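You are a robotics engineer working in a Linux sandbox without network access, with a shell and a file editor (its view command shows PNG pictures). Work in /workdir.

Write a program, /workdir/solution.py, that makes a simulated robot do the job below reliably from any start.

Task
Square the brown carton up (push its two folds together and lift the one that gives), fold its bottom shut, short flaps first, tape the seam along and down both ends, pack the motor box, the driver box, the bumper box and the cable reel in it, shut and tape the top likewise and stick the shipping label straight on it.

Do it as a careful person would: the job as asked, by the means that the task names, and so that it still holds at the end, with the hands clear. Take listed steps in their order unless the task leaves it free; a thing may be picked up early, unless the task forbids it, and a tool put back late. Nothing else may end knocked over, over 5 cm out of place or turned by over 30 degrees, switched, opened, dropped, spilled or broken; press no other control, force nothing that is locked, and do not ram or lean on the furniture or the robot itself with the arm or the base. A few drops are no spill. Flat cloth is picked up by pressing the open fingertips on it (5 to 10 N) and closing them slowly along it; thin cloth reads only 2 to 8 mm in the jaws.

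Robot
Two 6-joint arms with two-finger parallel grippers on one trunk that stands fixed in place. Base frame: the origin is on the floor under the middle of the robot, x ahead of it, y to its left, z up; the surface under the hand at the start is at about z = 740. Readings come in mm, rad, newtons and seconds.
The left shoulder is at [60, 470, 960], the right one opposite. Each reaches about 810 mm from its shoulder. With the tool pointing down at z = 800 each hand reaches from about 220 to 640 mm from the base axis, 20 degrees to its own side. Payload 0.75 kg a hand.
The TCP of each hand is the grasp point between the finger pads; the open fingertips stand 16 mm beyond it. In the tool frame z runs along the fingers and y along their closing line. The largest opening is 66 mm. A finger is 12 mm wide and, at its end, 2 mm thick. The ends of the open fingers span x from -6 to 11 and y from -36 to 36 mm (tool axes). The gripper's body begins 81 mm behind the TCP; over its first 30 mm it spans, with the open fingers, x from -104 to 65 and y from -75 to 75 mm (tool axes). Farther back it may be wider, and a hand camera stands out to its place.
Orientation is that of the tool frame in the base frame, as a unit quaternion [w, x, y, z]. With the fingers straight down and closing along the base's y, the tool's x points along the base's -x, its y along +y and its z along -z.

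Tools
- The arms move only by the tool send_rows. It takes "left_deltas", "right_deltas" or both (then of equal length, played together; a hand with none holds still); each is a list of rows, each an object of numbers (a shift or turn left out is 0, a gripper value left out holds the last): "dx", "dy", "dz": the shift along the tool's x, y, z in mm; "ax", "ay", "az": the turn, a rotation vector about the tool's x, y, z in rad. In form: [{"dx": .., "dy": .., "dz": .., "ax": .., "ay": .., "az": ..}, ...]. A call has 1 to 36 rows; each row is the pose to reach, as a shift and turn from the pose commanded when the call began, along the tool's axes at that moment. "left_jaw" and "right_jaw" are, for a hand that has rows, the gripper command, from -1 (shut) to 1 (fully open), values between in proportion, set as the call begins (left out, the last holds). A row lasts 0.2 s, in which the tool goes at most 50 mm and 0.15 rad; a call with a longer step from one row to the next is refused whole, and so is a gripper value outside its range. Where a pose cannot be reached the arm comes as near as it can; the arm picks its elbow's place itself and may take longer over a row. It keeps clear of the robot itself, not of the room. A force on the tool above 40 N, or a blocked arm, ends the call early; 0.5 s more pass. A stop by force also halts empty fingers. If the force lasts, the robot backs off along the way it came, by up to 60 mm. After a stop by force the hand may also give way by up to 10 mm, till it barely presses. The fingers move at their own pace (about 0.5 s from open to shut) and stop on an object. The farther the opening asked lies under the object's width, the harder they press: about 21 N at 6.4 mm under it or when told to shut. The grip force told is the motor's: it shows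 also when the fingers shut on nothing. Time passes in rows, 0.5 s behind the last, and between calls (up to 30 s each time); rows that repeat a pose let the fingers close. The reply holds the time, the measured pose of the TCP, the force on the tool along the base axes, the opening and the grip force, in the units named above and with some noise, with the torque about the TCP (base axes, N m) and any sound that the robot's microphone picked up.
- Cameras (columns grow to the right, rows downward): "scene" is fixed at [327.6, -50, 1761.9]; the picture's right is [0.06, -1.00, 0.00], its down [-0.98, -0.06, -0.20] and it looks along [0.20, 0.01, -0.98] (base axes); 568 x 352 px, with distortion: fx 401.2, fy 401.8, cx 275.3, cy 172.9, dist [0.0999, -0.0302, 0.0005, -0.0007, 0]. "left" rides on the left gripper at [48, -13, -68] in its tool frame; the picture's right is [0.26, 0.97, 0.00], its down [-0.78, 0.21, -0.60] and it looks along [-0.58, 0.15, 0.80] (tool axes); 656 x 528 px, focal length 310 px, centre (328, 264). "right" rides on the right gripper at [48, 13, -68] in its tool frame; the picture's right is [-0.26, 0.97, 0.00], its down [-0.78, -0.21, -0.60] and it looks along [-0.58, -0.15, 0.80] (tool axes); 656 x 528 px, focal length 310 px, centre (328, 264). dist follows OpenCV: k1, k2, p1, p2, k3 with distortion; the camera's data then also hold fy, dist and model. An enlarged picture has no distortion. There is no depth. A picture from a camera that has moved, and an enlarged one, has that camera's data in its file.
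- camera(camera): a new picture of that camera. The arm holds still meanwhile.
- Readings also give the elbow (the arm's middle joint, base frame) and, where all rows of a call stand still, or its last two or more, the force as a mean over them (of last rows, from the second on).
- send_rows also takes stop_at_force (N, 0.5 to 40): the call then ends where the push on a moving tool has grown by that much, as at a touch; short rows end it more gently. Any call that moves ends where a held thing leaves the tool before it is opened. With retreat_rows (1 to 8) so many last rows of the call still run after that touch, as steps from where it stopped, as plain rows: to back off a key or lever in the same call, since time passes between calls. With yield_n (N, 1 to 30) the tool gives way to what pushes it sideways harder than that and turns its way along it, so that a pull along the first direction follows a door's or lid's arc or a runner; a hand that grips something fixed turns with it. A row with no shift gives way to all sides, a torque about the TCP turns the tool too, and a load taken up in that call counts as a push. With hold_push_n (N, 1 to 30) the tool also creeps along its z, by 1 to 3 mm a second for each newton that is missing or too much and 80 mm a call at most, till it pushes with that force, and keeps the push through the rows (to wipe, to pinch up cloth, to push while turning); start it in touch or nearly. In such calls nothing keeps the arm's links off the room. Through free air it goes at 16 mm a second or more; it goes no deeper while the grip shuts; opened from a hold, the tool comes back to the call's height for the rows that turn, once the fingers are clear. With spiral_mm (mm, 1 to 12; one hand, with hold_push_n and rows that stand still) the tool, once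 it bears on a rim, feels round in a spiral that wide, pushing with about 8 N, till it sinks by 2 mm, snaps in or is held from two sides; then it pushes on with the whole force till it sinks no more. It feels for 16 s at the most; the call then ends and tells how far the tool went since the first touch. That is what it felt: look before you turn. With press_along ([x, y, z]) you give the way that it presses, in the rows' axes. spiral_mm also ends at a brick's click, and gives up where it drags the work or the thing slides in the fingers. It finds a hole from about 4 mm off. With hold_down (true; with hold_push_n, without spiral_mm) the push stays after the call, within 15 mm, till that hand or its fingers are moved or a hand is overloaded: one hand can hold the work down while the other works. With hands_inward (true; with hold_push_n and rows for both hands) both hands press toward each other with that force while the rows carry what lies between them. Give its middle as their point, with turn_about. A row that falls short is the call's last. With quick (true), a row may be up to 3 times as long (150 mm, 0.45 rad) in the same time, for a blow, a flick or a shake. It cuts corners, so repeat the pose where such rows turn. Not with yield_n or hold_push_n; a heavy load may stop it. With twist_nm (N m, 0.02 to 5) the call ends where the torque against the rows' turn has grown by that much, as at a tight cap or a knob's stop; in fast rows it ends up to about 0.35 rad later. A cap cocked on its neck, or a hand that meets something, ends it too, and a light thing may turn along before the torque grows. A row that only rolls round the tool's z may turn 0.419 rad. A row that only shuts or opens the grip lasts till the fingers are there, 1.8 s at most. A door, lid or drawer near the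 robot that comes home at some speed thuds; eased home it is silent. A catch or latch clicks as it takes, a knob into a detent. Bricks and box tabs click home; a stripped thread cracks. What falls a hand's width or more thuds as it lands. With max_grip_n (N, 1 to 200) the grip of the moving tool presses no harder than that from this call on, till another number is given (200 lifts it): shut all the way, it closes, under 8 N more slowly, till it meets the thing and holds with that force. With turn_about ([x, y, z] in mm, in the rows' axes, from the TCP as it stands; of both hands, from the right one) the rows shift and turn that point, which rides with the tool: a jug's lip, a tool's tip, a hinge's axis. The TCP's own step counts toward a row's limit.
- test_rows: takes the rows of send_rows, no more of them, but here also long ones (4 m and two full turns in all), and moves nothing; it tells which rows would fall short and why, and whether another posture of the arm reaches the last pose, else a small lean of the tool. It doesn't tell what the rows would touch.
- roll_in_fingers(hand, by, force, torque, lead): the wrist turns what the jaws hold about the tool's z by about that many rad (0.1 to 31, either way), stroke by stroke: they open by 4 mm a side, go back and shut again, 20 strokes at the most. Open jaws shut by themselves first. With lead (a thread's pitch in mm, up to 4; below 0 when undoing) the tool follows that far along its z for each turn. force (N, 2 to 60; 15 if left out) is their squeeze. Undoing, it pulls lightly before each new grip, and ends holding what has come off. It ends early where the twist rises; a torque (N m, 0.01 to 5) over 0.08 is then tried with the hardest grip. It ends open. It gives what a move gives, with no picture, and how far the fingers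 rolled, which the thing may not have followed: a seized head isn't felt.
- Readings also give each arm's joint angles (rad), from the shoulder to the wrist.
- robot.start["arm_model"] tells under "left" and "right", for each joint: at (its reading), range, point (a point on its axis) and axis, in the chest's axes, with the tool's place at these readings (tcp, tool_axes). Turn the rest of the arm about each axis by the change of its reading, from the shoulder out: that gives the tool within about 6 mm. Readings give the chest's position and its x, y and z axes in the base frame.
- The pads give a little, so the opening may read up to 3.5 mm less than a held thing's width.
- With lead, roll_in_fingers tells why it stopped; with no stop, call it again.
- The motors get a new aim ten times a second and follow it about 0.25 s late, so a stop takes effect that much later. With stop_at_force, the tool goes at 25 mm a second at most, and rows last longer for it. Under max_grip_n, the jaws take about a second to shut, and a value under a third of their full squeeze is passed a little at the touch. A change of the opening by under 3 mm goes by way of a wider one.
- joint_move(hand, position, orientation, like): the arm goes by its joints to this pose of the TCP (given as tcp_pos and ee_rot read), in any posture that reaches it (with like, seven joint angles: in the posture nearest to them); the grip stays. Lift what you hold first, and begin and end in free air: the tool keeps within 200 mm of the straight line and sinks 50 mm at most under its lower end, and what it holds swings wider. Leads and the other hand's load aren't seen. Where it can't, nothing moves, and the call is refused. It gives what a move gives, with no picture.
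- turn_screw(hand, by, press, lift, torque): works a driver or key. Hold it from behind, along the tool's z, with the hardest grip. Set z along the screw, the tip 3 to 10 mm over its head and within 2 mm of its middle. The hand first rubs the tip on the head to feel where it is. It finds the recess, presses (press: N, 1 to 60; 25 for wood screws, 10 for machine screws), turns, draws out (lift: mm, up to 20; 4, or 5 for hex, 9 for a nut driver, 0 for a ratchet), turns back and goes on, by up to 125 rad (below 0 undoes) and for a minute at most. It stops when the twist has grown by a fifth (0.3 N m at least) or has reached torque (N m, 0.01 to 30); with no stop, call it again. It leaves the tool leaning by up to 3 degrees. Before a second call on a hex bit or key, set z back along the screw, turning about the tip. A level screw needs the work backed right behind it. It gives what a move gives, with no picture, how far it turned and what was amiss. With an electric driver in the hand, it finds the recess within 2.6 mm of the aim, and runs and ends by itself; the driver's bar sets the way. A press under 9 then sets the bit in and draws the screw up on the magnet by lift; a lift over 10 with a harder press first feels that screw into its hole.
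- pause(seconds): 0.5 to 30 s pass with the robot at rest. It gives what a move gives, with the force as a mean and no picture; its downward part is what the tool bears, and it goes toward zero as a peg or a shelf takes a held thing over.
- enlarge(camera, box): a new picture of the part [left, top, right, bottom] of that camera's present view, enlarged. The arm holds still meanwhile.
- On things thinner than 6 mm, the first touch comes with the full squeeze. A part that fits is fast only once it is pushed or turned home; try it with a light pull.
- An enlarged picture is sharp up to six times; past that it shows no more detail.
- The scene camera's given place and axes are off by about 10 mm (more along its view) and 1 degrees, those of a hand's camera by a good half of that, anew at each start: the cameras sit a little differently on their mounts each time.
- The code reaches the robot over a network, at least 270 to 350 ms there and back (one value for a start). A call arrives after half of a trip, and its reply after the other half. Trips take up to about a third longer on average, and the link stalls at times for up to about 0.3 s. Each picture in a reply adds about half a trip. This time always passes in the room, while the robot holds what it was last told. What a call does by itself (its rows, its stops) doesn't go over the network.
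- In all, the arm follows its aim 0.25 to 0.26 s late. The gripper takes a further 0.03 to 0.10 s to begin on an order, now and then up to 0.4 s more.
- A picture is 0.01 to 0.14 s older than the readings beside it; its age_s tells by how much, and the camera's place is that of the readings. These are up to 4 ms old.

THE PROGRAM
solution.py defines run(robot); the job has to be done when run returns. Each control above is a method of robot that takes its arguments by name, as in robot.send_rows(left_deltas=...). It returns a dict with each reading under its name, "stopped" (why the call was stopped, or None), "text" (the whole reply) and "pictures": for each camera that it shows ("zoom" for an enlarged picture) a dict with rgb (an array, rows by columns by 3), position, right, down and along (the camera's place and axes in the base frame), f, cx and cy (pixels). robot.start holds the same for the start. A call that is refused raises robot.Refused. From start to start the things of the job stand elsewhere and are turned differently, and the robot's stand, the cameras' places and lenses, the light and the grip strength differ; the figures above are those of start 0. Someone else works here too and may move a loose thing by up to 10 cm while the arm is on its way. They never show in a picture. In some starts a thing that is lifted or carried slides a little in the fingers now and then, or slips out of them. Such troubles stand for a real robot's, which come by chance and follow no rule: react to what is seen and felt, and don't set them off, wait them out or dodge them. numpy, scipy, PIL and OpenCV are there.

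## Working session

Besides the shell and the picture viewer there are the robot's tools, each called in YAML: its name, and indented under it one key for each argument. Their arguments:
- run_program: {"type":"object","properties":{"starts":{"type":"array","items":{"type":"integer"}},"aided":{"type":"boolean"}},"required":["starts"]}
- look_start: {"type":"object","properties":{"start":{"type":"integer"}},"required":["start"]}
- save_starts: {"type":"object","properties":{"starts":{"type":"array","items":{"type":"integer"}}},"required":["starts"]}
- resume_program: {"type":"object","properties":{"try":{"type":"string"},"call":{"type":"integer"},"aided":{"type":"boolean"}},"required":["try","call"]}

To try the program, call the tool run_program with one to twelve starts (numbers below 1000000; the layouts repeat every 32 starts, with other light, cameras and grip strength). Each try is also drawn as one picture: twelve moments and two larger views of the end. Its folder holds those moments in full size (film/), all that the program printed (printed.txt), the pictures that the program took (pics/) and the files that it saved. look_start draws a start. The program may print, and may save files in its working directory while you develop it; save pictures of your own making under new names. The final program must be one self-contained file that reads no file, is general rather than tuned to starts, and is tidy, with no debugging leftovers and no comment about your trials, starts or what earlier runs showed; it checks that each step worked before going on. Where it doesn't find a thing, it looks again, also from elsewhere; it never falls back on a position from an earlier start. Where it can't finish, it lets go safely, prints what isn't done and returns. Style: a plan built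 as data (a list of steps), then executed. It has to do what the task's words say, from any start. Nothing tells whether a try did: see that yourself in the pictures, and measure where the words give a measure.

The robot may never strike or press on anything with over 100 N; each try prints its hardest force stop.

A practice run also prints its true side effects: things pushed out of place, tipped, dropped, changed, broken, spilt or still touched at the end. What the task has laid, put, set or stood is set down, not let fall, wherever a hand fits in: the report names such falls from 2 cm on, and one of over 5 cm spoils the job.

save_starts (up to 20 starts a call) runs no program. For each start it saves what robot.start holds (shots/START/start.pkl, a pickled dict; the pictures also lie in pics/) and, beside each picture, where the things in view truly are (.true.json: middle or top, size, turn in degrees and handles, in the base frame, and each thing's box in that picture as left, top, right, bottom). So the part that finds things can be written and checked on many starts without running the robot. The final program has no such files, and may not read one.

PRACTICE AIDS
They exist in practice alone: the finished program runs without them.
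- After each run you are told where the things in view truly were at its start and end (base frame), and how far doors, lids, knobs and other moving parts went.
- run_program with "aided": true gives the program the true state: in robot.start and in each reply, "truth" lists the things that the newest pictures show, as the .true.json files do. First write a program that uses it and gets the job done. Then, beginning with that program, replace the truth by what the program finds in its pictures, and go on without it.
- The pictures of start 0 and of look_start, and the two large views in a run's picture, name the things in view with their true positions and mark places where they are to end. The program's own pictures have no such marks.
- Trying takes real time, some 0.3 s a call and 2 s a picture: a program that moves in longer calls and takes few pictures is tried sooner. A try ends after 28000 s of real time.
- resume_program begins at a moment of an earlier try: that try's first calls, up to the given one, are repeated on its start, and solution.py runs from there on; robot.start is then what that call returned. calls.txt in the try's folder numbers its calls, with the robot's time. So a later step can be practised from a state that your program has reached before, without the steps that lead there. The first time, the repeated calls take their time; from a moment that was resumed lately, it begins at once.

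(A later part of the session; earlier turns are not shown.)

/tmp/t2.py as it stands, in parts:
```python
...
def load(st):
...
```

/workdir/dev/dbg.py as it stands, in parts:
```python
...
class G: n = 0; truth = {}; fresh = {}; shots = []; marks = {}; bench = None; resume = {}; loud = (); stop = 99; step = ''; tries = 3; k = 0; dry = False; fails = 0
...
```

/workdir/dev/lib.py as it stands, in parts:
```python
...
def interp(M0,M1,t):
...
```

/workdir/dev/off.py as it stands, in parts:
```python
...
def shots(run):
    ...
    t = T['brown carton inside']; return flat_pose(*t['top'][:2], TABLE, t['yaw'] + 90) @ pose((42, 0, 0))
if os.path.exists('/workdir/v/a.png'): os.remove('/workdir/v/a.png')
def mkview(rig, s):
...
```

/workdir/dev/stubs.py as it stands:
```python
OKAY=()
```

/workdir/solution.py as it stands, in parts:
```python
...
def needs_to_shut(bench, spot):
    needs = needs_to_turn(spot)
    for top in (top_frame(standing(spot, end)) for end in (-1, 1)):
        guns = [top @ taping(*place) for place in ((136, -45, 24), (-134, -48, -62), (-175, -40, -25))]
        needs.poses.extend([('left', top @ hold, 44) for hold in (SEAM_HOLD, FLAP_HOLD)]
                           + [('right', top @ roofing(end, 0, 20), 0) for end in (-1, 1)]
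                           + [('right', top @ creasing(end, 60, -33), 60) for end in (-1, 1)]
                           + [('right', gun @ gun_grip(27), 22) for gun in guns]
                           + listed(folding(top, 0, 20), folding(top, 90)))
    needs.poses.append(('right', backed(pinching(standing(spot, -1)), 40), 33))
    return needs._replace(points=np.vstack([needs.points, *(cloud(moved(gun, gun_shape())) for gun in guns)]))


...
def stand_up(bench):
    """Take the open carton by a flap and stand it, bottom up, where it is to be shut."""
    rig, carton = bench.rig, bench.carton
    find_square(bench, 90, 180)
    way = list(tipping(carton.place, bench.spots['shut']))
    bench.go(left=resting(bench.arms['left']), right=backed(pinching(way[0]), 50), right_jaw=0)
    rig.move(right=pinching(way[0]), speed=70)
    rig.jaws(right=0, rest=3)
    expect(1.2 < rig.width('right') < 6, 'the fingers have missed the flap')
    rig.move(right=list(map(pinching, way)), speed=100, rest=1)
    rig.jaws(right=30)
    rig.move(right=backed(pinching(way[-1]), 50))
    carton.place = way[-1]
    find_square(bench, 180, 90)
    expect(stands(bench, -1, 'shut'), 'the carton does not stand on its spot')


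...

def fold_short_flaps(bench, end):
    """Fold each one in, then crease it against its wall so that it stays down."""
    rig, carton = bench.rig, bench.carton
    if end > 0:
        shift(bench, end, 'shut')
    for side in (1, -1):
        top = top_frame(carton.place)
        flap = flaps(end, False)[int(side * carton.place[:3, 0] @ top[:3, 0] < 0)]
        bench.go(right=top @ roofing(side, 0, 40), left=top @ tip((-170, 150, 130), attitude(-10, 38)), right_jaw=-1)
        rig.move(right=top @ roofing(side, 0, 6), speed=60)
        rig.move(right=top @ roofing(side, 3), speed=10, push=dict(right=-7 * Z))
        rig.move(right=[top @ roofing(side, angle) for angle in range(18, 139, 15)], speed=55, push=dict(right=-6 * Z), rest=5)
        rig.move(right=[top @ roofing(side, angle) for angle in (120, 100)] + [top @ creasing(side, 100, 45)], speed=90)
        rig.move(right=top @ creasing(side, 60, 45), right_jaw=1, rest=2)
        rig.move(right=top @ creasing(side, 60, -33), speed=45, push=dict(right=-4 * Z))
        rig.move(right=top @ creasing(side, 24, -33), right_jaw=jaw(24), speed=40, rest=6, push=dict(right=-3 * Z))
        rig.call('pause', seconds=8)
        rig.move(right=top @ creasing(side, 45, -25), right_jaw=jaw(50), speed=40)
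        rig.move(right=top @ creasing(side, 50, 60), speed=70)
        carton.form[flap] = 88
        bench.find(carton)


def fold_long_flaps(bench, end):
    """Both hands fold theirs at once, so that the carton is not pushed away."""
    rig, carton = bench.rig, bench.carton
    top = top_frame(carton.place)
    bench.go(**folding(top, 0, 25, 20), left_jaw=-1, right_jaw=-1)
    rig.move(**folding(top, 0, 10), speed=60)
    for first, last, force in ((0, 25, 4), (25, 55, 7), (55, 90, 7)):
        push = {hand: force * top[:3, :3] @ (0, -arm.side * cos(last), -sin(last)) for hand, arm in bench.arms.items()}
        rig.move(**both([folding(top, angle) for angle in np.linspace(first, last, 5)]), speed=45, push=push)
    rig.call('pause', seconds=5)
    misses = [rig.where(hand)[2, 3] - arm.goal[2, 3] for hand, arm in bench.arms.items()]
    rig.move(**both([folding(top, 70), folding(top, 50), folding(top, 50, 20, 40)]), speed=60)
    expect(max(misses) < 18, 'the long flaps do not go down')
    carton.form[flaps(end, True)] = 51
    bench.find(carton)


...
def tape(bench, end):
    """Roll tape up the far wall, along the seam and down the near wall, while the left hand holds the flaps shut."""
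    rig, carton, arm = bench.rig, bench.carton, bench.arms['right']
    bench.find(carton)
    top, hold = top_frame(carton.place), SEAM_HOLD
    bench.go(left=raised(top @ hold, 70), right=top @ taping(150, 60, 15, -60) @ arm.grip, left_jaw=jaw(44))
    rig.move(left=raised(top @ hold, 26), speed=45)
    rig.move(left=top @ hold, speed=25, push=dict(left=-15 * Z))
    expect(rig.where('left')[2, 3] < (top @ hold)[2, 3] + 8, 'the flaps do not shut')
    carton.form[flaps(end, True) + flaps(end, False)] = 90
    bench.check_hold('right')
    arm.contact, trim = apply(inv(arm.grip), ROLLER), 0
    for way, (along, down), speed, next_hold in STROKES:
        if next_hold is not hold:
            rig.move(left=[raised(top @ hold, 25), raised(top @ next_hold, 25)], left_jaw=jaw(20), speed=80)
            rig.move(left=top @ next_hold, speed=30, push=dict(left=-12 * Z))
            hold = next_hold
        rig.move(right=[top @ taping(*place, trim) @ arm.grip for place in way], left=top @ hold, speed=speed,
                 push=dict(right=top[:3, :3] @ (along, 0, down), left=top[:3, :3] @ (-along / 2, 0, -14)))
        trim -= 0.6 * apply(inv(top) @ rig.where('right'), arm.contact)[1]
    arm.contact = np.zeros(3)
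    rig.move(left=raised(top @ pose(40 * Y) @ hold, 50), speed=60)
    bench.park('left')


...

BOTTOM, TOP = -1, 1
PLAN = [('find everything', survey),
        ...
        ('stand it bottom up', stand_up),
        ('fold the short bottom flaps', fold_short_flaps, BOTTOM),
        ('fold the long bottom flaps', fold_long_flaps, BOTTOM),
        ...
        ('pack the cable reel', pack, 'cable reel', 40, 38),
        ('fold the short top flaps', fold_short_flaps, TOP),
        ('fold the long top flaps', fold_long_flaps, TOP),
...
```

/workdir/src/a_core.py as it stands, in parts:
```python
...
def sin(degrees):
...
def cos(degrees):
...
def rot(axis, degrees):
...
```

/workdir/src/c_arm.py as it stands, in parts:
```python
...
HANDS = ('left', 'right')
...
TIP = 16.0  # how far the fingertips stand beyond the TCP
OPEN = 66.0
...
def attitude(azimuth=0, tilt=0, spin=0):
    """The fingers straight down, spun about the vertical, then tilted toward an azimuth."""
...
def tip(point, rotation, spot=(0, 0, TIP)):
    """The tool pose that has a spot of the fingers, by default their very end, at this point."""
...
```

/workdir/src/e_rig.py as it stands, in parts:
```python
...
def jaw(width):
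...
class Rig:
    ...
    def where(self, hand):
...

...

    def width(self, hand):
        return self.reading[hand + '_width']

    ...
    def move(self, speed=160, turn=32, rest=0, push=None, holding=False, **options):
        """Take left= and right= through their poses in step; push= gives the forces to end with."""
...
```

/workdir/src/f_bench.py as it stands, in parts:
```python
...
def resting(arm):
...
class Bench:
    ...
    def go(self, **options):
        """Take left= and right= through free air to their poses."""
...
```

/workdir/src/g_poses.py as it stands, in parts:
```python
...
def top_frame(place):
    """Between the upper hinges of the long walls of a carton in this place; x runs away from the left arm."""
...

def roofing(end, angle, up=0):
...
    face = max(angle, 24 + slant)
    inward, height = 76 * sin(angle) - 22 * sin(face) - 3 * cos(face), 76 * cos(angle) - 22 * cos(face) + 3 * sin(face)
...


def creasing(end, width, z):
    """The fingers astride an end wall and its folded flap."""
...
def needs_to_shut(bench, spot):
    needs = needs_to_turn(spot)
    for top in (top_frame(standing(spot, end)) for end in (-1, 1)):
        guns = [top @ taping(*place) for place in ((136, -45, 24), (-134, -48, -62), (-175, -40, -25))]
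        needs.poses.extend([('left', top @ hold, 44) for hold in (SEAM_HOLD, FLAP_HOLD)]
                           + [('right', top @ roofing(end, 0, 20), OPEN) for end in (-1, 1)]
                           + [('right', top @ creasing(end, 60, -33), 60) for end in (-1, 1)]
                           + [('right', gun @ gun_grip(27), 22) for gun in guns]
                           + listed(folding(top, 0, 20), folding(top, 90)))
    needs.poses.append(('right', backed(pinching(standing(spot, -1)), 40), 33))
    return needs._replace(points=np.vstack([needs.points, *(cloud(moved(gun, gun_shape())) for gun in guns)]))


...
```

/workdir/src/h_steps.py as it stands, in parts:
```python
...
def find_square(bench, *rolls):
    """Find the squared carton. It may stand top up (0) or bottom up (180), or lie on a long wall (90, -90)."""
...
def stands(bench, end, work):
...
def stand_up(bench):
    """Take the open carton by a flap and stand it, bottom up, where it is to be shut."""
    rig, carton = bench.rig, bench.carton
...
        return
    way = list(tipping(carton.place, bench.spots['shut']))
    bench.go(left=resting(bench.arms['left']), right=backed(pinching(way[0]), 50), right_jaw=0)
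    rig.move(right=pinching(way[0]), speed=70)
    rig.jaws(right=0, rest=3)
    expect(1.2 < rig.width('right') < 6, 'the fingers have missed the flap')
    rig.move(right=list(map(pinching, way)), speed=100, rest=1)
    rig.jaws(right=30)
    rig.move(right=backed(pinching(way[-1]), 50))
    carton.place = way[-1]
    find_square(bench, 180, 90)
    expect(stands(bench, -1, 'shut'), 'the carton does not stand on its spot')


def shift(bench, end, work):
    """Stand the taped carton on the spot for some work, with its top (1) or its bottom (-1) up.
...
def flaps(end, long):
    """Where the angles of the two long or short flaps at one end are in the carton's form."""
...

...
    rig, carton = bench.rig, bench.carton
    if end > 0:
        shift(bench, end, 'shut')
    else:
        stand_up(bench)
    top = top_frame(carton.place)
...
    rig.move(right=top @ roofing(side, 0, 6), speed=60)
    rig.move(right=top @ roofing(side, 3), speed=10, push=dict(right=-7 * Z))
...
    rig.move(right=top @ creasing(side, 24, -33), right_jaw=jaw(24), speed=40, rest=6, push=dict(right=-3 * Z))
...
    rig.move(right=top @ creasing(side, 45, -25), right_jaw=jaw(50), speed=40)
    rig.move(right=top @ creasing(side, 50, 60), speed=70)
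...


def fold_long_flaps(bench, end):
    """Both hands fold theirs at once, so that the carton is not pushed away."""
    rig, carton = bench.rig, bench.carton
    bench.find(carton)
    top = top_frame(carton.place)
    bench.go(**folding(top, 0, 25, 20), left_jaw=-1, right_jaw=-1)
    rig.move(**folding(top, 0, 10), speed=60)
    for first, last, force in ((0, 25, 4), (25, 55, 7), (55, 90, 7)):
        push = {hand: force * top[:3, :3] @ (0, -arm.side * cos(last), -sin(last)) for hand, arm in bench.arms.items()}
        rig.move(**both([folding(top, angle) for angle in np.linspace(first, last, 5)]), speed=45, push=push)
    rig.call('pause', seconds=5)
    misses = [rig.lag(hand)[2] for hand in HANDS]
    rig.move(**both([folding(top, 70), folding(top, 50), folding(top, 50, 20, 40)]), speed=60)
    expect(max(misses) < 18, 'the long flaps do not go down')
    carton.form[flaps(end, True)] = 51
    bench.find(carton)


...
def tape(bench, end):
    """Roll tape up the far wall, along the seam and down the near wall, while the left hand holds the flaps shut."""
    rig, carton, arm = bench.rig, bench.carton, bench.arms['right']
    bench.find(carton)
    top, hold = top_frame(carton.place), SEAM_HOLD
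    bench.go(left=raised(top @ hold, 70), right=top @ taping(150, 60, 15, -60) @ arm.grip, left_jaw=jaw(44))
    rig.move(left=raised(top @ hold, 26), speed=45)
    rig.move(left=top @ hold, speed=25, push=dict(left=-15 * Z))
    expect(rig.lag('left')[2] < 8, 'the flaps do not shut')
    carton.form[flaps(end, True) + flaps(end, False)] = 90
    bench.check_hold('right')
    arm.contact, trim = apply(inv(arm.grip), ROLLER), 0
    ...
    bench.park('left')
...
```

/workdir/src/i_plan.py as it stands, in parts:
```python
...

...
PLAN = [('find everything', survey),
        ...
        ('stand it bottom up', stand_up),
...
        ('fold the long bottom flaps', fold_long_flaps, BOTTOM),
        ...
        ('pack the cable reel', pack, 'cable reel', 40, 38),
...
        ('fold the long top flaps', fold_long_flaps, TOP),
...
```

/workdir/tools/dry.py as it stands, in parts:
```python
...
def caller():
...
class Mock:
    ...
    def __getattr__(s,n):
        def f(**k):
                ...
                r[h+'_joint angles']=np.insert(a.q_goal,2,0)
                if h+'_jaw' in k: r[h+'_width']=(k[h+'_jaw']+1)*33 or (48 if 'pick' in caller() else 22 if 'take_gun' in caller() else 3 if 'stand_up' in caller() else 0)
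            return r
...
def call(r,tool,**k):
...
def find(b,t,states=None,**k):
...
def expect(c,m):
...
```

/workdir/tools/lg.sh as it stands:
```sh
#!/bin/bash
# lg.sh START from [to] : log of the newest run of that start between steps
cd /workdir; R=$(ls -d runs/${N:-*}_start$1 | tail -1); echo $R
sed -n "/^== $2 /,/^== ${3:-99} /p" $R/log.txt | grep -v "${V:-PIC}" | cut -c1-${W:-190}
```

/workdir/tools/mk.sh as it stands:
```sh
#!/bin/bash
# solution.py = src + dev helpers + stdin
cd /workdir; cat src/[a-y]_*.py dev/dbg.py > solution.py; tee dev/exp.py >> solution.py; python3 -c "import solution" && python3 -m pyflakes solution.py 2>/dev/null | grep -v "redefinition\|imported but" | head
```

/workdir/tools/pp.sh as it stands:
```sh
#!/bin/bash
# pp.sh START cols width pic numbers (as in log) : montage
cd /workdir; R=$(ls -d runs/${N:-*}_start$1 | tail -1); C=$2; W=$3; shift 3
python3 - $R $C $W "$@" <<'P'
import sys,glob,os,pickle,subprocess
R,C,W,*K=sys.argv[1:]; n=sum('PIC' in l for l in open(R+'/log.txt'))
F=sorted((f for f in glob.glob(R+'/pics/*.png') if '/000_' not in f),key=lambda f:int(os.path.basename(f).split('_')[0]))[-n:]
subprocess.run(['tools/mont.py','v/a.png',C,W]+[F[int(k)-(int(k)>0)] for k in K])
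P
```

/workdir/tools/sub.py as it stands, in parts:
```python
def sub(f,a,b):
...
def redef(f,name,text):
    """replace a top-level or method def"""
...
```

View /workdir/v/a.png

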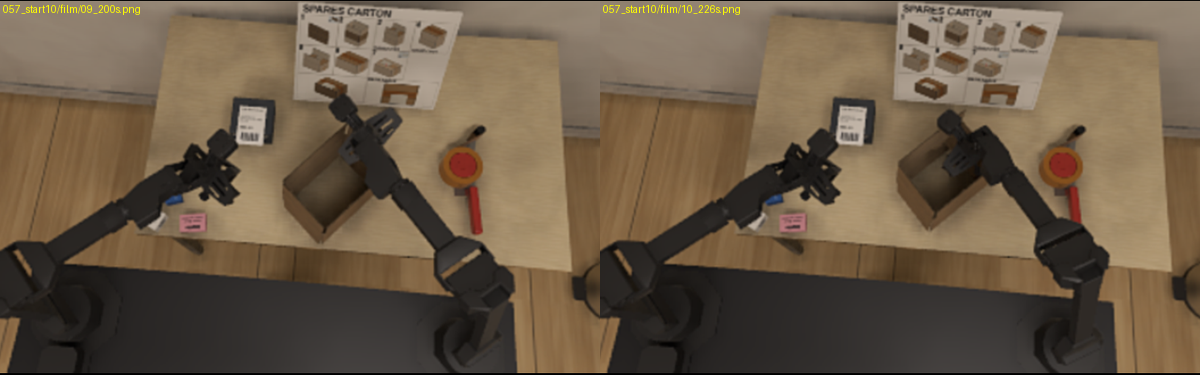

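```bash
cd /workdir; python3 - <<'E'
exec(open('tools/sub.py').read())
redef('g','roofing','''
def roofing(end, angle, up=0):
    """The inner one of the open fingers slanting over the edge of a short flap, so that it folds it by pressing down."""
    slant = np.interp(angle, (45, 90), (30, 0))
    face = max(angle, 24 + slant)
    inward, height = 76 * sin(angle) - 22 * sin(face) - 3 * cos(face), 76 * cos(angle) - 22 * cos(face) + 3 * sin(face)
    rotation = rot(X, 16) @ rot(Y, -end * slant) @ attitude(spin=90)
    return tip((end * (112 - inward), 18, height - 4 + up), rotation, (0, end * OPEN / 2, TIP))
''')
redef('h','fold_short_flaps','''
def fold_short_flap(bench, end, side):
    """Fold it in, then crease it against its wall so that it stays down."""
    rig, carton = bench.rig, bench.carton
    if end > 0:
        shift(bench, end, 'shut')
    else:
        stand_up(bench)
    top = top_frame(carton.place)
    bench.go(left=resting(bench.arms['left']), right=top @ roofing(side, 0, 40), right_jaw=1)
    rig.move(right=top @ roofing(side, 0, 6), speed=60)
    rig.move(right=top @ roofing(side, 3), speed=10, push=dict(right=-7 * Z))
    rig.move(right=[top @ roofing(side, angle) for angle in range(15, 91, 15)], speed=50, push=dict(right=-6 * Z))
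    rig.move(right=top @ creasing(side, 52, -24), speed=45, push=dict(right=-4 * Z))
    expect(rig.lag('right')[2] < 12, 'the fingers have missed the wall')
    rig.move(right=top @ creasing(side, 24, -33), right_jaw=jaw(24), speed=40, rest=6, push=dict(right=-3 * Z))
    rig.call('pause', seconds=9)
    rig.move(right=top @ creasing(side, 45, -25), right_jaw=jaw(50), speed=40)
    rig.move(right=top @ creasing(side, 50, 60), speed=70)
    carton.form[flaps(end, False)[int(side * carton.place[:3, 0] @ top[:3, 0] < 0)]] = 88
''')
sub('h',"    find_square(bench, 90, 180)\n","    find_square(bench, *((180, 90) if carton.place[2, 2] < -0.5 else (90, 180)))\n    if stands(bench, -1, 'shut'):\n        return\n")
sub('h',"""    rig, carton = bench.rig, bench.carton
    top = top_frame(carton.place)
    bench.go(**folding""","""    rig, carton = bench.rig, bench.carton
    bench.find(carton)
    top = top_frame(carton.place)
    bench.go(**folding""")
sub('h',"[rig.where(hand)[2, 3] - arm.goal[2, 3] for hand, arm in bench.arms.items()]","[rig.lag(hand)[2] for hand in HANDS]")
sub('h',"rig.where('left')[2, 3] < (top @ hold)[2, 3] + 8","rig.lag('left')[2] < 8")
sub('e',"    def width(self","    def lag(self, hand):\n        return (self.where(hand) - self.arms[hand].goal)[:3, 3]\n\n    def width(self")
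sub('g',"top @ roofing(end, 0, 20), 0)","top @ roofing(end, 0, 20), OPEN)")
sub('i',"('fold the short bottom flaps', fold_short_flaps, BOTTOM),","('fold one short bottom flap', fold_short_flap, BOTTOM, FAR),\n        ('fold the other short bottom flap', fold_short_flap, BOTTOM, NEAR),")
sub('i',"('fold the short top flaps', fold_short_flaps, TOP),","('fold one short top flap', fold_short_flap, TOP, FAR),\n        ('fold the other short top flap', fold_short_flap, TOP, NEAR),")
sub('i',"BOTTOM, TOP = -1, 1","BOTTOM, TOP = NEAR, FAR = -1, 1")
sub('tools/dry.py',"'stand_up' in caller() else 0)","'stand_up' in caller() else 0)")
E
python3 tools/dry.py 10 0 & python3 tools/dry.py 1 5; wait
tools/mk.sh <<'E'
G.tries = 2
E
```

```text
10 t=739 n=233 
0 t=767 n=241 Traceback (most recent call last):
  File "/workdir/tools/dry.py", line 3, in <module>
    exec(open('/workdir/dev/lay.py').read().replace("if __name__=='__main__'","if 0"))
    ~~~~^^^^^^^^^^^^^^^^^^^^^^^^^^^^^^^^^^^^^^^^^^^^^^^^^^^^^^^^^^^^^^^^^^^^^^^^^^^^^^
  File "<string>", line 1, in <module>
  File "<string>", line 31, in <module>
FileNotFoundError: [Errno 2] No such file or directory: '/workdir/v/a.png'
```

```bash
cd /workdir; sed -i "s#^if os.path.exists('/workdir/v/a.png'): os.remove('/workdir/v/a.png')#os.system('rm -f /workdir/v/a.png')#" dev/off.py
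```

```text
(no output)
```

run_program:
  starts: [0,7,10]
  aided: true

```text
start 0: the program ran to its end; ended at 360 s after 152 calls; force stops 0; side effects: spares carton back bottom is still touched; spares carton front bottom is still touched; spares gun is still touched; picture: runs/058_start0/film.png
truly, at the start (base frame, mm): motor box middle [410.0, 20.0, 759.0], turned -157.0 degrees; brown carton inside top [489.0, -190.0, 818.0], turned -88.0 degrees; driver box middle [425.0, 108.0, 751.0], turned 159.0 degrees; bumper box middle [428.0, 198.0, 756.0], turned 180.0 degrees; cable reel middle [541.0, 239.0, 757.0], turned 179.0 degrees; shipping label middle [655.0, 112.0, 815.0], turned -118.0 degrees; brown carton left bottom flap middle [447.0, -156.0, 748.0], turned to 0.0 degrees (shut 90.0, open 0.0); brown carton front bottom flap middle [445.0, -191.0, 742.0], turned to 0.0 degrees (shut 90.0, open 0.0); brown carton left wall middle [530.0, -154.0, 748.0], turned to 2.0 degrees (shut 90.0, open 0.0); brown carton back bottom flap middle [449.0, -341.0, 751.0], turned to 0.0 degrees (shut 90.0, open 0.0); brown carton back wall middle [535.0, -339.0, 751.0], turned to 178.0 degrees (shut 90.0, open 0.0); brown carton left top flap middle [612.0, -151.0, 748.0], turned to 0.0 degrees (shut 90.0, open 0.0); brown carton front top flap middle [617.0, -186.0, 742.0], turned to 0.0 degrees (shut 90.0, open 0.0); brown carton back top flap middle [622.0, -336.0, 751.0], turned to 0.0 degrees (shut 90.0, open 0.0); label feeder middle [678.0, 100.0, 777.0], turned -118.0 degrees; red tape gun middle [527.0, -537.0, 769.0], turned -3.0 degrees
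truly, at the end (base frame, mm): brown carton middle [514.0, -47.0, 864.0], turned 141.0 degrees; motor box middle [408.0, 265.0, 759.0], turned -31.0 degrees; brown carton inside top [465.0, -106.0, 906.0], turned 141.0 degrees; driver box middle [499.0, 343.0, 751.0], turned -152.0 degrees; bumper box middle [394.0, 341.0, 756.0], turned -156.0 degrees; cable reel middle [541.0, 239.0, 757.0], turned 179.0 degrees; shipping label middle [655.0, 112.0, 815.0], turned -118.0 degrees; brown carton right bottom flap middle [405.0, -58.0, 906.0], turned to 93.3 degrees (shut 90.0, open 0.0); red tape gun middle [606.0, -300.0, 1090.0], turned 134.0 degrees; brown carton right wall middle [376.0, -33.0, 864.0], turned to 87.4 degrees (shut 90.0, open 0.0); brown carton back bottom flap middle [435.0, -132.0, 912.0], turned to 90.4 degrees (shut 90.0, open 0.0); brown carton front bottom flap middle [489.0, -76.0, 912.0], turned to 90.4 degrees (shut 90.0, open 0.0); brown carton back wall middle [411.0, -161.0, 864.0], turned to 92.6 degrees (shut 90.0, open 0.0); brown carton right top flap middle [376.0, -33.0, 781.0], turned to -0.0 degrees (shut 90.0, open 0.0); brown carton left bottom flap middle [520.0, -150.0, 907.0], turned to 91.7 degrees (shut 90.0, open 0.0); brown carton left wall middle [549.0, -175.0, 864.0], turned to 87.4 degrees (shut 90.0, open 0.0)
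truly, parts that move: brown carton left bottom flap turns from 90 (shut) to 0 (open) degrees: 0 at the start, 0 to 152.1 on the way, 91.7 at the end; brown carton front bottom flap turns from 90 (shut) to 0 (open) degrees: 0 at the start, -0.1 to 90.4 on the way, 90.4 at the end; brown carton left wall turns from 90 (shut) to 0 (open) degrees: 2 at the start, 2 to 135 on the way, 87.4 at the end; brown carton back bottom flap turns from 90 (shut) to 0 (open) degrees: 0 at the start, -2.1 to 90.4 on the way, 90.4 at the end; brown carton back wall turns from 90 (shut) to 0 (open) degrees: 178 at the start, 45 to 178 on the way, 92.6 at the end; brown carton left top flap turns from 90 (shut) to 0 (open) degrees: 0 at the start, 0 to 0 on the way, 0 at the end; brown carton front top flap turns from 90 (shut) to 0 (open) degrees: 0 at the start, -0.8 to 2 on the way, -0.8 at the end; brown carton back top flap turns from 90 (shut) to 0 (open) degrees: 0 at the start, -0.9 to 2.7 on the way, 0.4 at the end

start 7: the program ran to its end; ended at 153 s after 73 calls; force stops 0; side effects: none; picture: runs/058_start7/film.png
truly, at the start (base frame, mm): brown carton middle [379.0, -99.0, 742.0], turned -52.0 degrees; motor box middle [317.0, 98.0, 759.0], turned -18.0 degrees; brown carton inside top [346.0, -125.0, 818.0], turned -52.0 degrees; driver box middle [366.0, 340.0, 751.0], turned -110.0 degrees; bumper box middle [490.0, 86.0, 756.0], turned 65.0 degrees; cable reel middle [452.0, 341.0, 757.0], turned 164.0 degrees; shipping label middle [593.0, 175.0, 815.0], turned -93.0 degrees; brown carton left wall middle [357.0, -71.0, 748.0], turned to 2.0 degrees (shut 90.0, open 0.0); brown carton left bottom flap middle [292.0, -122.0, 748.0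], turned to 0.0 degrees (shut 90.0, open 0.0); brown carton front bottom flap middle [311.0, -152.0, 742.0], turned to 0.0 degrees (shut 90.0, open 0.0); brown carton left top flap middle [422.0, -20.0, 748.0], turned to 0.0 degrees (shut 90.0, open 0.0); brown carton front top flap middle [447.0, -46.0, 742.0], turned to 0.0 degrees (shut 90.0, open 0.0); brown carton back wall middle [472.0, -217.0, 751.0], turned to 178.0 degrees (shut 90.0, open 0.0); brown carton back bottom flap middle [404.0, -270.0, 751.0], turned to 0.0 degrees (shut 90.0, open 0.0); brown carton back top flap middle [539.0, -164.0, 751.0], turned to 0.0 degrees (shut 90.0, open 0.0); label feeder middle [619.0, 174.0, 777.0], turned -93.0 degrees
truly, at the end (base frame, mm): motor box middle [305.0, 262.0, 759.0], turned -41.0 degrees; brown carton inside top [430.0, -130.0, 818.0], turned -119.0 degrees; driver box middle [366.0, 340.0, 751.0], turned -110.0 degrees; bumper box middle [364.0, 200.0, 756.0], turned 48.0 degrees; cable reel middle [452.0, 341.0, 757.0], turned 164.0 degrees; shipping label middle [593.0, 175.0, 815.0], turned -93.0 degrees; red tape gun middle [422.0, -508.0, 769.0], turned 13.0 degrees; brown carton right wall middle [377.0, -313.0, 744.0], turned to 2.0 degrees (shut 90.0, open 0.0); brown carton right top flap middle [450.0, -353.0, 744.0], turned to -0.0 degrees (shut 90.0, open 0.0)
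truly, parts that move: brown carton left wall turns from 90 (shut) to 0 (open) degrees: 2 at the start, 2 to 2 on the way, 2 at the end; brown carton left bottom flap turns from 90 (shut) to 0 (open) degrees: 0 at the start, 0 to 0.4 on the way, 0.4 at the end; brown carton front bottom flap turns from 90 (shut) to 0 (open) degrees: 0 at the start, 0 to 0.1 on the way, 0 at the end; brown carton left top flap turns from 90 (shut) to 0 (open) degrees: 0 at the start, 0 to 0 on the way, 0 at the end; brown carton front top flap turns from 90 (shut) to 0 (open) degrees: 0 at the start, 0 to 0 on the way, 0 at the end; brown carton back wall turns from 90 (shut) to 0 (open) degrees: 178 at the start, 178 to 178 on the way, 178 at the end; brown carton back bottom flap turns from 90 (shut) to 0 (open) degrees: 0 at the start, 0 to 0 on the way, 0 at the end; brown carton back top flap turns from 90 (shut) to 0 (open) degrees: 0 at the start, 0 to 0 on the way, 0 at the end

start 10: the program ran to its end; ended at 450 s after 181 calls; force stops 0; side effects: none; picture: runs/058_start10/film.png
truly, at the start (base frame, mm): brown carton middle [470.0, -125.0, 742.0], turned -90.0 degrees; motor box middle [311.0, 81.0, 759.0], turned -171.0 degrees; brown carton inside top [428.0, -125.0, 818.0], turned -90.0 degrees; driver box middle [320.0, 238.0, 751.0], turned 98.0 degrees; bumper box middle [414.0, 36.0, 756.0], turned -30.0 degrees; cable reel middle [467.0, 207.0, 757.0], turned -19.0 degrees; shipping label middle [600.0, 100.0, 815.0], turned -90.0 degrees; brown carton left bottom flap middle [388.0, -90.0, 748.0], turned to 0.0 degrees (shut 90.0, open 0.0); brown carton front bottom flap middle [384.0, -125.0, 742.0], turned to 0.0 degrees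 (shut 90.0, open 0.0); brown carton back bottom flap middle [384.0, -275.0, 751.0], turned to 0.0 degrees (shut 90.0, open 0.0); brown carton left wall middle [470.0, -90.0, 748.0], turned to 2.0 degrees (shut 90.0, open 0.0); brown carton back wall middle [470.0, -275.0, 751.0], turned to 178.0 degrees (shut 90.0, open 0.0); label feeder middle [626.0, 100.0, 777.0], turned -90.0 degrees; brown carton left top flap middle [552.0, -90.0, 748.0], turned to 0.0 degrees (shut 90.0, open 0.0); brown carton front top flap middle [556.0, -125.0, 742.0], turned to 0.0 degrees (shut 90.0, open 0.0); brown carton back top flap middle [556.0, -275.0, 751.0], turned to 0.0 degrees (shut 90.0, open 0.0)
truly, at the end (base frame, mm): brown carton middle [441.0, 40.0, 864.0], turned 122.0 degrees; motor box middle [320.0, 345.0, 759.0], turned -26.0 degrees; brown carton inside top [377.0, -1.0, 906.0], turned 122.0 degrees; driver box middle [320.0, 238.0, 751.0], turned 98.0 degrees; bumper box middle [404.0, 305.0, 756.0], turned 18.0 degrees; cable reel middle [467.0, 207.0, 757.0], turned -19.0 degrees; shipping label middle [600.0, 100.0, 815.0], turned -90.0 degrees; red tape gun middle [513.0, -508.0, 769.0], turned 9.0 degrees
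truly, parts that move: brown carton left bottom flap turns from 90 (shut) to 0 (open) degrees: 0 at the start, 0 to 149.2 on the way, 89.9 at the end; brown carton front bottom flap turns from 90 (shut) to 0 (open) degrees: 0 at the start, -0.1 to 90.3 on the way, 90.2 at the end; brown carton back bottom flap turns from 90 (shut) to 0 (open) degrees: 0 at the start, -4.3 to 90.4 on the way, 90 at the end; brown carton left wall turns from 90 (shut) to 0 (open) degrees: 2 at the start, 2 to 135 on the way, 88.1 at the end; brown carton back wall turns from 90 (shut) to 0 (open) degrees: 178 at the start, 45 to 178 on the way, 91.9 at the end; brown carton left top flap turns from 90 (shut) to 0 (open) degrees: 0 at the start, 0 to 0 on the way, 0 at the end; brown carton front top flap turns from 90 (shut) to 0 (open) degrees: 0 at the start, -2.6 to 6 on the way, 1.1 at the end; brown carton back top flap turns from 90 (shut) to 0 (open) degrees: 0 at the start, 0 to 4.6 on the way, 1.4 at the end
```

```bash
cd /workdir; W=165 tools/lg.sh 10 8 | sed 's/brown carton //'; tools/lg.sh 7 3 | grep -v withdraw; tail -8 runs/058_start0/log.txt | cut -c1-160
```

```text
runs/058_start10
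== 8 take the tape gun call 124 t=300
   SEEN scene 0.96 tape gun [536,-502,769]
  [127 t=312] take_gun:1447 |r [428,-541,841] e[-0.8,-0.3,1.3] F[1,0,3] w66
   SEEN right 0.59 tape gun [541,-501,769] ERR [1.0,-1.1,0.0] yaw -0 tilt 0
  [129 t=314] take_gun:1451 |r [468,-534,768] e[1.1,-0.3,1.2] F[-4,2,3] w66
  [130 t=317] take_gun:1452 |r [469,-535,768] e[2.0,-1.0,0.9] F[-4,0,2] w22
  [131 t=321] take_gun:1455 |r [470,-535,890] e[2.7,-1.0,2.9] F[2,-1,-8] w22
   HOLD [0.0,0.0,0.0] 0.0deg tape gun [534,-496,858] ERR [-3.1,0.2,-4.8] yaw 1 tilt 27
== 9 tape the bottom call 132 t=321
   SEEN scene 0.88 [413,-142,864] h-38 [89,90,52,88,48,1,1,0,2] ERR [-1.2,-2.3,-0.0] 0.0deg z[-0.0,-0.0,-1.0] true [89,89,52,91,48,-99,-99,-99,-1]
  [134 t=330] tape:1485 |l [343,-92,997] e[-3.5,-2.4,-1.9] F[1,-1,2] w44 |r [562,-325,1135] e[0.8,0.9,-1.5] F[-10,-1,-10] w22
  [135 t=332] tape:1486 |l [341,-95,962] e[-4.8,-5.2,7.4] F[0,-3,6] w44
  [136 t=334] tape:1487 |l [343,-90,930] e[-3.4,-0.1,1.3] F[2,-6,18] w43
   HOLD [1.7,0.6,-2.8] 1.4deg tape gun [565,-334,1058] ERR [-3.5,-1.4,0.8] yaw 1 tilt 90
  [138 t=338] tape:1497 |l [343,-89,929] e[-2.9,0.6,0.9] F[0,-2,17] w44 |r [600,-276,1023] e[0.7,0.8,-2.2] F[2,1,-1] w22
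  [139 t=340] tape:1497 |l [343,-90,930] e[-2.9,0.2,1.1] F[-1,-1,18] w44 |r [596,-274,1016] e[-4.2,3.2,-2.4] F[-6,-4,-6] w22
   HEARD 140 rip
  [140 t=343] tape:1497 |l [342,-90,929] e[-4.2,-0.3,0.4] F[-2,0,18] w44 |r [587,-265,1059] e[-5.5,3.9,-2.3] F[3,-2,-8] w22
  [141 t=347] tape:1497 |l [343,-90,930] e[-3.4,-0.2,1.4] F[0,0,16] w44 |r [548,-233,1100] e[1.1,-0.6,-1.3] F[11,2,-1] w22
   HEARD 142 rip
  [142 t=349] tape:1497 |l [343,-90,930] e[-3.4,-0.2,1.4] F[0,0,14] w44 |r [545,-233,1093] e[-1.1,1.4,0.2] F[8,0,7] w22
   HEARD 143 rip, rip
  [143 t=353] tape:1497 |l [343,-90,930] e[-3.4,-0.2,1.4] F[0,0,16] w44 |r [447,-161,1106] e[-1.3,-0.5,-0.8] F[5,4,7] w22
  [144 t=356] tape:1494 |l [428,-66,950] e[2.5,1.4,0.5] F[-8,7,0] w20
  [145 t=358] tape:1495 |l [425,-67,930] e[0.1,0.1,5.2] F[5,-4,16] w20
  [146 t=361] tape:1497 |l [425,-67,929] e[-0.4,0.4,4.5] F[-1,0,16] w20 |r [382,-109,1107] e[2.1,-4.1,-0.0] F[2,3,3] w22
   HEARD 147 snap
  [147 t=364] tape:1497 |l [425,-67,929] e[-0.2,0.6,4.2] F[-1,0,16] w20 |r [311,-51,1101] e[5.9,-4.5,-1.6] F[-1,-6,2] w22
   HEARD 148 rip
  [148 t=371] tape:1497 |l [425,-67,930] e[-0.0,0.5,4.9] F[1,-1,18] w20 |r [201,33,1022] e[-0.3,-0.8,-1.6] F[2,-8,-5] w22
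  [149 t=373] tape:1497 |l [422,-66,929] e[-3.3,1.7,4.1] F[-1,1,19] w20 |r [212,25,1025] e[4.9,-4.2,1.4] F[-5,13,-5] w24
  [150 t=375] tape:1497 |l [422,-65,929] e[-3.6,1.8,4.0] F[-1,0,18] w20 |r [212,24,1005] e[3.6,-5.4,-1.4] F[-6,6,0] w23
  [151 t=378] tape:1497 |l [422,-65,929] e[-3.6,1.8,4.0] F[1,0,18] w20 |r [213,26,984] e[2.7,-5.4,-0.5] F[-5,4,-2] w23
  [152 t=379] tape:1497 |l [422,-66,930] e[-3.2,0.9,5.2] F[-3,4,16] w20 |r [203,36,978] e[-0.7,-1.8,-0.8] F[0,-8,-3] w23
   HEARD 153 snap
  [153 t=382] tape:1497 |l [422,-66,929] e[-2.8,0.8,4.5] F[-4,4,17] w20 |r [270,-16,1147] e[-1.8,1.9,3.5] F[-1,0,-8] w22
  [154 t=384] tape:1501 |l [451,-36,978] e[1.5,0.1,3.5] F[-1,0,-3] w20
  [155 t=390] tape:1502 |l [249,580,1082] e[-0.8,-0.3,1.6] F[4,2,2] w20
== 10 put the tape gun back call 155 t=390
  [157 t=400] put_gun_back:1510 |r [507,-527,899] e[-1.3,0.0,-2.1] F[1,0,-1] w22
  [158 t=402] put_gun_back:1511 |r [508,-527,859] e[-0.7,-0.2,-1.6] F[2,0,-1] w22
  [159 t=406] put_gun_back:1513 |r [470,-533,771] e[1.4,0.2,2.4] F[1,0,5] w22
  [160 t=408] put_gun_back:1515 |r [468,-533,769] e[-0.2,-0.4,-0.3] F[0,0,2] w66
  [161 t=410] put_gun_back:1516 |r [448,-537,853] e[0.4,-0.4,-0.8] F[5,-1,-2] w66
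== 11 turn the carton over call 161 t=410
   SEEN scene 0.74 [416,-135,864] h-38 [88,90,89,90,89,1,2,0,2] ERR [-1.9,-3.0,0.0] 0.1deg z[0.0,-0.0,-1.0] true [88,90,90,-99,90,0,2,-99,-99]
  [164 t=420] shift:1384 |l [283,-59,854] e[-4.0,-0.4,-1.1] F[0,-1,1] w0 |r [527,-240,852] e[-1.2,0.2,-0.6] F[2,0,2] w0
  [165 t=422] shift:1385 |l [304,-72,835] e[-0.0,-0.1,-0.3] F[-3,8,1] w0 |r [512,-226,834] e[0.6,1.5,2.1] F[11,2,-2] w0
  [166 t=423] shift:1388 |l [304,-73,833] e[-0.7,-0.5,-2.1] F[-10,14,2] w0 |r [510,-227,836] e[-0.5,-0.0,3.8] F[17,-4,-3] w0
  [167 t=426] shift:1388 |l [289,-93,896] e[-0.6,-1.3,1.5] F[-6,6,-4] w0 |r [495,-248,893] e[-1.3,-2.1,1.4] F[16,-3,-3] w0
  [168 t=428] shift:1388 |l [283,-31,896] e[1.0,0.2,2.2] F[-3,-3,-2] w0 |r [465,-212,892] e[-1.7,-1.0,1.5] F[12,-4,-3] w0
  [169 t=429] shift:1388 |l [276,26,894] e[-0.3,-1.2,1.1] F[-3,-2,-2] w0 |r [435,-175,892] e[-1.8,-0.9,2.1] F[11,-4,-2] w0
  [170 t=431] shift:1388 |l [272,84,893] e[-0.1,0.4,1.2] F[-2,0,-2] w0 |r [403,-136,891] e[-1.8,0.6,2.3] F[10,-2,-2] w0
  [171 t=432] shift:1388 |l [273,85,876] e[1.2,1.6,-0.7] F[-4,6,3] w0 |r [402,-136,874] e[-2.7,0.5,0.7] F[6,-7,2] w0
  [172 t=434] shift:1388 |l [288,93,872] e[1.1,0.7,-1.6] F[-4,4,1] w0 |r [418,-127,870] e[-2.3,0.2,-0.8] F[-2,-10,1] w0
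  [173 t=435] shift:1388 |l [303,102,866] e[1.0,1.0,-1.3] F[-3,5,2] w0 |r [431,-119,865] e[-3.5,-0.2,-0.1] F[-2,-10,0] w0
  [174 t=436] shift:1388 |l [316,110,858] e[0.2,0.7,-1.5] F[-4,4,3] w0 |r [445,-112,858] e[-3.9,-0.7,1.3] F[-3,-10,0] w0
  [175 t=437] shift:1388 |l [329,118,847] e[-0.2,1.3,-1.9] F[-3,4,2] w0 |r [458,-103,847] e[-4.3,0.7,0.7] F[-4,-10,0] w0
  [176 t=438] shift:1388 |l [340,124,837] e[-0.2,0.8,0.1] F[-3,3,3] w0 |r [470,-96,833] e[-3.3,0.4,-1.1] F[-3,-10,1] w0
  [177 t=440] shift:1389 |l [340,125,836] e[-0.5,0.2,-1.2] F[1,-2,2] w0 |r [472,-95,834] e[-2.0,2.3,-0.5] F[-4,-2,2] w0
  [178 t=441] shift:1390 |l [330,145,850] e[1.6,0.1,2.7] F[3,-4,-3] w0 |r [486,-117,845] e[-0.4,1.0,1.0] F[-1,1,-3] w0
   SEEN scene 0.74 [373,-2,864] h-58 [88,89,89,89,88,1,1,-1,2] ERR [-2.0,-3.0,-0.0] 0.0deg z[-0.0,-0.0,-1.0] true [88,90,90,91,90,0,-99,-99,1]
FAILED the carton does not stand on its spot
  [180 t=444] withdraw:1607 |l [330,146,879] e[1.5,1.1,1.5] F[-1,0,-4] w0 |r [486,-118,876] e[-0.5,0.1,1.3] F[0,0,-4] w0
  [181 t=450] withdraw:1608 |l [252,578,1081] e[1.5,-2.1,1.0] F[-1,-1,-3] w0 |r [250,-579,1081] e[0.0,0.9,1.3] F[5,-2,2] w0
stopped at 11 call 181
runs/058_start7
  [150 t=357] tape:1486 |l [399,-57,960] e[-1.9,-4.2,5.1] F[0,-1,6] w44
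  [151 t=360] tape:1487 |l [400,-52,931] e[-1.2,0.3,2.5] F[5,-6,18] w43
   PIC 47 n=152 right check_hold:918
   HOLD [-2.2,1.1,0.3] 2.1deg tape gun [614,-297,1054] ERR [7.0,2.5,2.1] yaw -1 tilt 92
  [152 t=360] tape:1497 |l [400,-52,931] e[-1.2,0.3,2.5] F[5,-6,18] w43 |r [609,-294,1136] e[-7.7,-10.1,14.3] F[-7,0,-6] w22
FAILED the right arm cannot reach [ 617. -284. 1122.]
  [152 t=360] withdraw:1607 |l [400,-52,931] e[-1.2,0.3,-27.5] F[5,-6,18] w43 |r [609,-294,1136] e[-7.7,-10.1,4.3] F[-7,0,-6] w22
  [152 t=360] withdraw:1607 |l [400,-52,931] e[-1.2,0.3,-57.5] F[5,-6,18] w43 |r [609,-294,1136] e[-7.7,-10.1,-5.7] F[-7,0,-6] w22
```

```bash
cd /workdir; tools/lg.sh 7 2 | grep -v withdraw; grep PIC runs/058_start10/log.txt | tail -5; tools/pp.sh 10 2 560 -4 -3 -2 -1; python3 - <<'E'
import pickle
S=pickle.load(open('runs/058_start10/shots.pkl','rb'))
for t in S[-1]['truth']:
    if 'tape' in t['name'] or t['name']=='brown carton': print(t)
E
```

```text
runs/058_start7
== 2 draw the flat carton into reach call 64 t=123
   SEEN scene 0.98 brown carton [420,-157,747] h128 [2,0,0,0,0,0,0,0,0]
  [66 t=132] drag_flat:1291 |l [278,-73,795] e[-3.0,2.0,-0.7] F[0,-1,2] w0 |r [487,-247,794] e[-3.1,1.0,-3.6] F[-5,-2,1] w0
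  [67 t=134] drag_flat:1292 |l [277,-73,769] e[-4.0,2.0,-0.9] F[-2,4,4] w0 |r [488,-246,768] e[-2.9,1.5,-4.2] F[-1,0,5] w0
  [68 t=136] drag_flat:1293 |l [277,-73,766] e[-3.8,1.5,0.3] F[-3,6,8] w0 |r [488,-246,769] e[-2.5,1.7,0.8] F[-4,-2,15] w0
  [69 t=143] drag_flat:1294 |l [449,-46,766] e[-3.3,-4.6,2.1] F[-6,6,5] w0 |r [365,-302,769] e[3.1,-4.5,0.9] F[2,-2,5] w0
  [70 t=144] drag_flat:1295 |l [454,-41,809] e[2.5,-0.1,4.3] F[6,-8,-3] w0 |r [361,-298,806] e[-1.2,-0.0,-2.1] F[0,-1,-4] w0
   SEEN scene 0.98 brown carton [425,-216,747] h61 [2,0,0,0,0,0,0,0,0] ERR [-5.3,0.7,0.3] 0.2deg z[0.9,-0.5,0.0] true [2,0,0,0,0,0,0,-99,0]
FAILED the flat carton has not come along
stopped at 2 call 73
   PIC 42 n=132 right check_hold:918
   PIC 43 n=133 scene tape:1483
   PIC 44 n=137 right check_hold:918
   PIC 45 n=162 scene find_square:1339
   PIC 46 n=179 scene find_square:1339
{'name': 'brown carton', 'centre': [441.0, 40.0, 864.0], 'size': [220.0, 96.0, 4.0], 'yaw': 122.0, 'tilt': 90, 'foot_top_z': [816.0, 912.0]}
```

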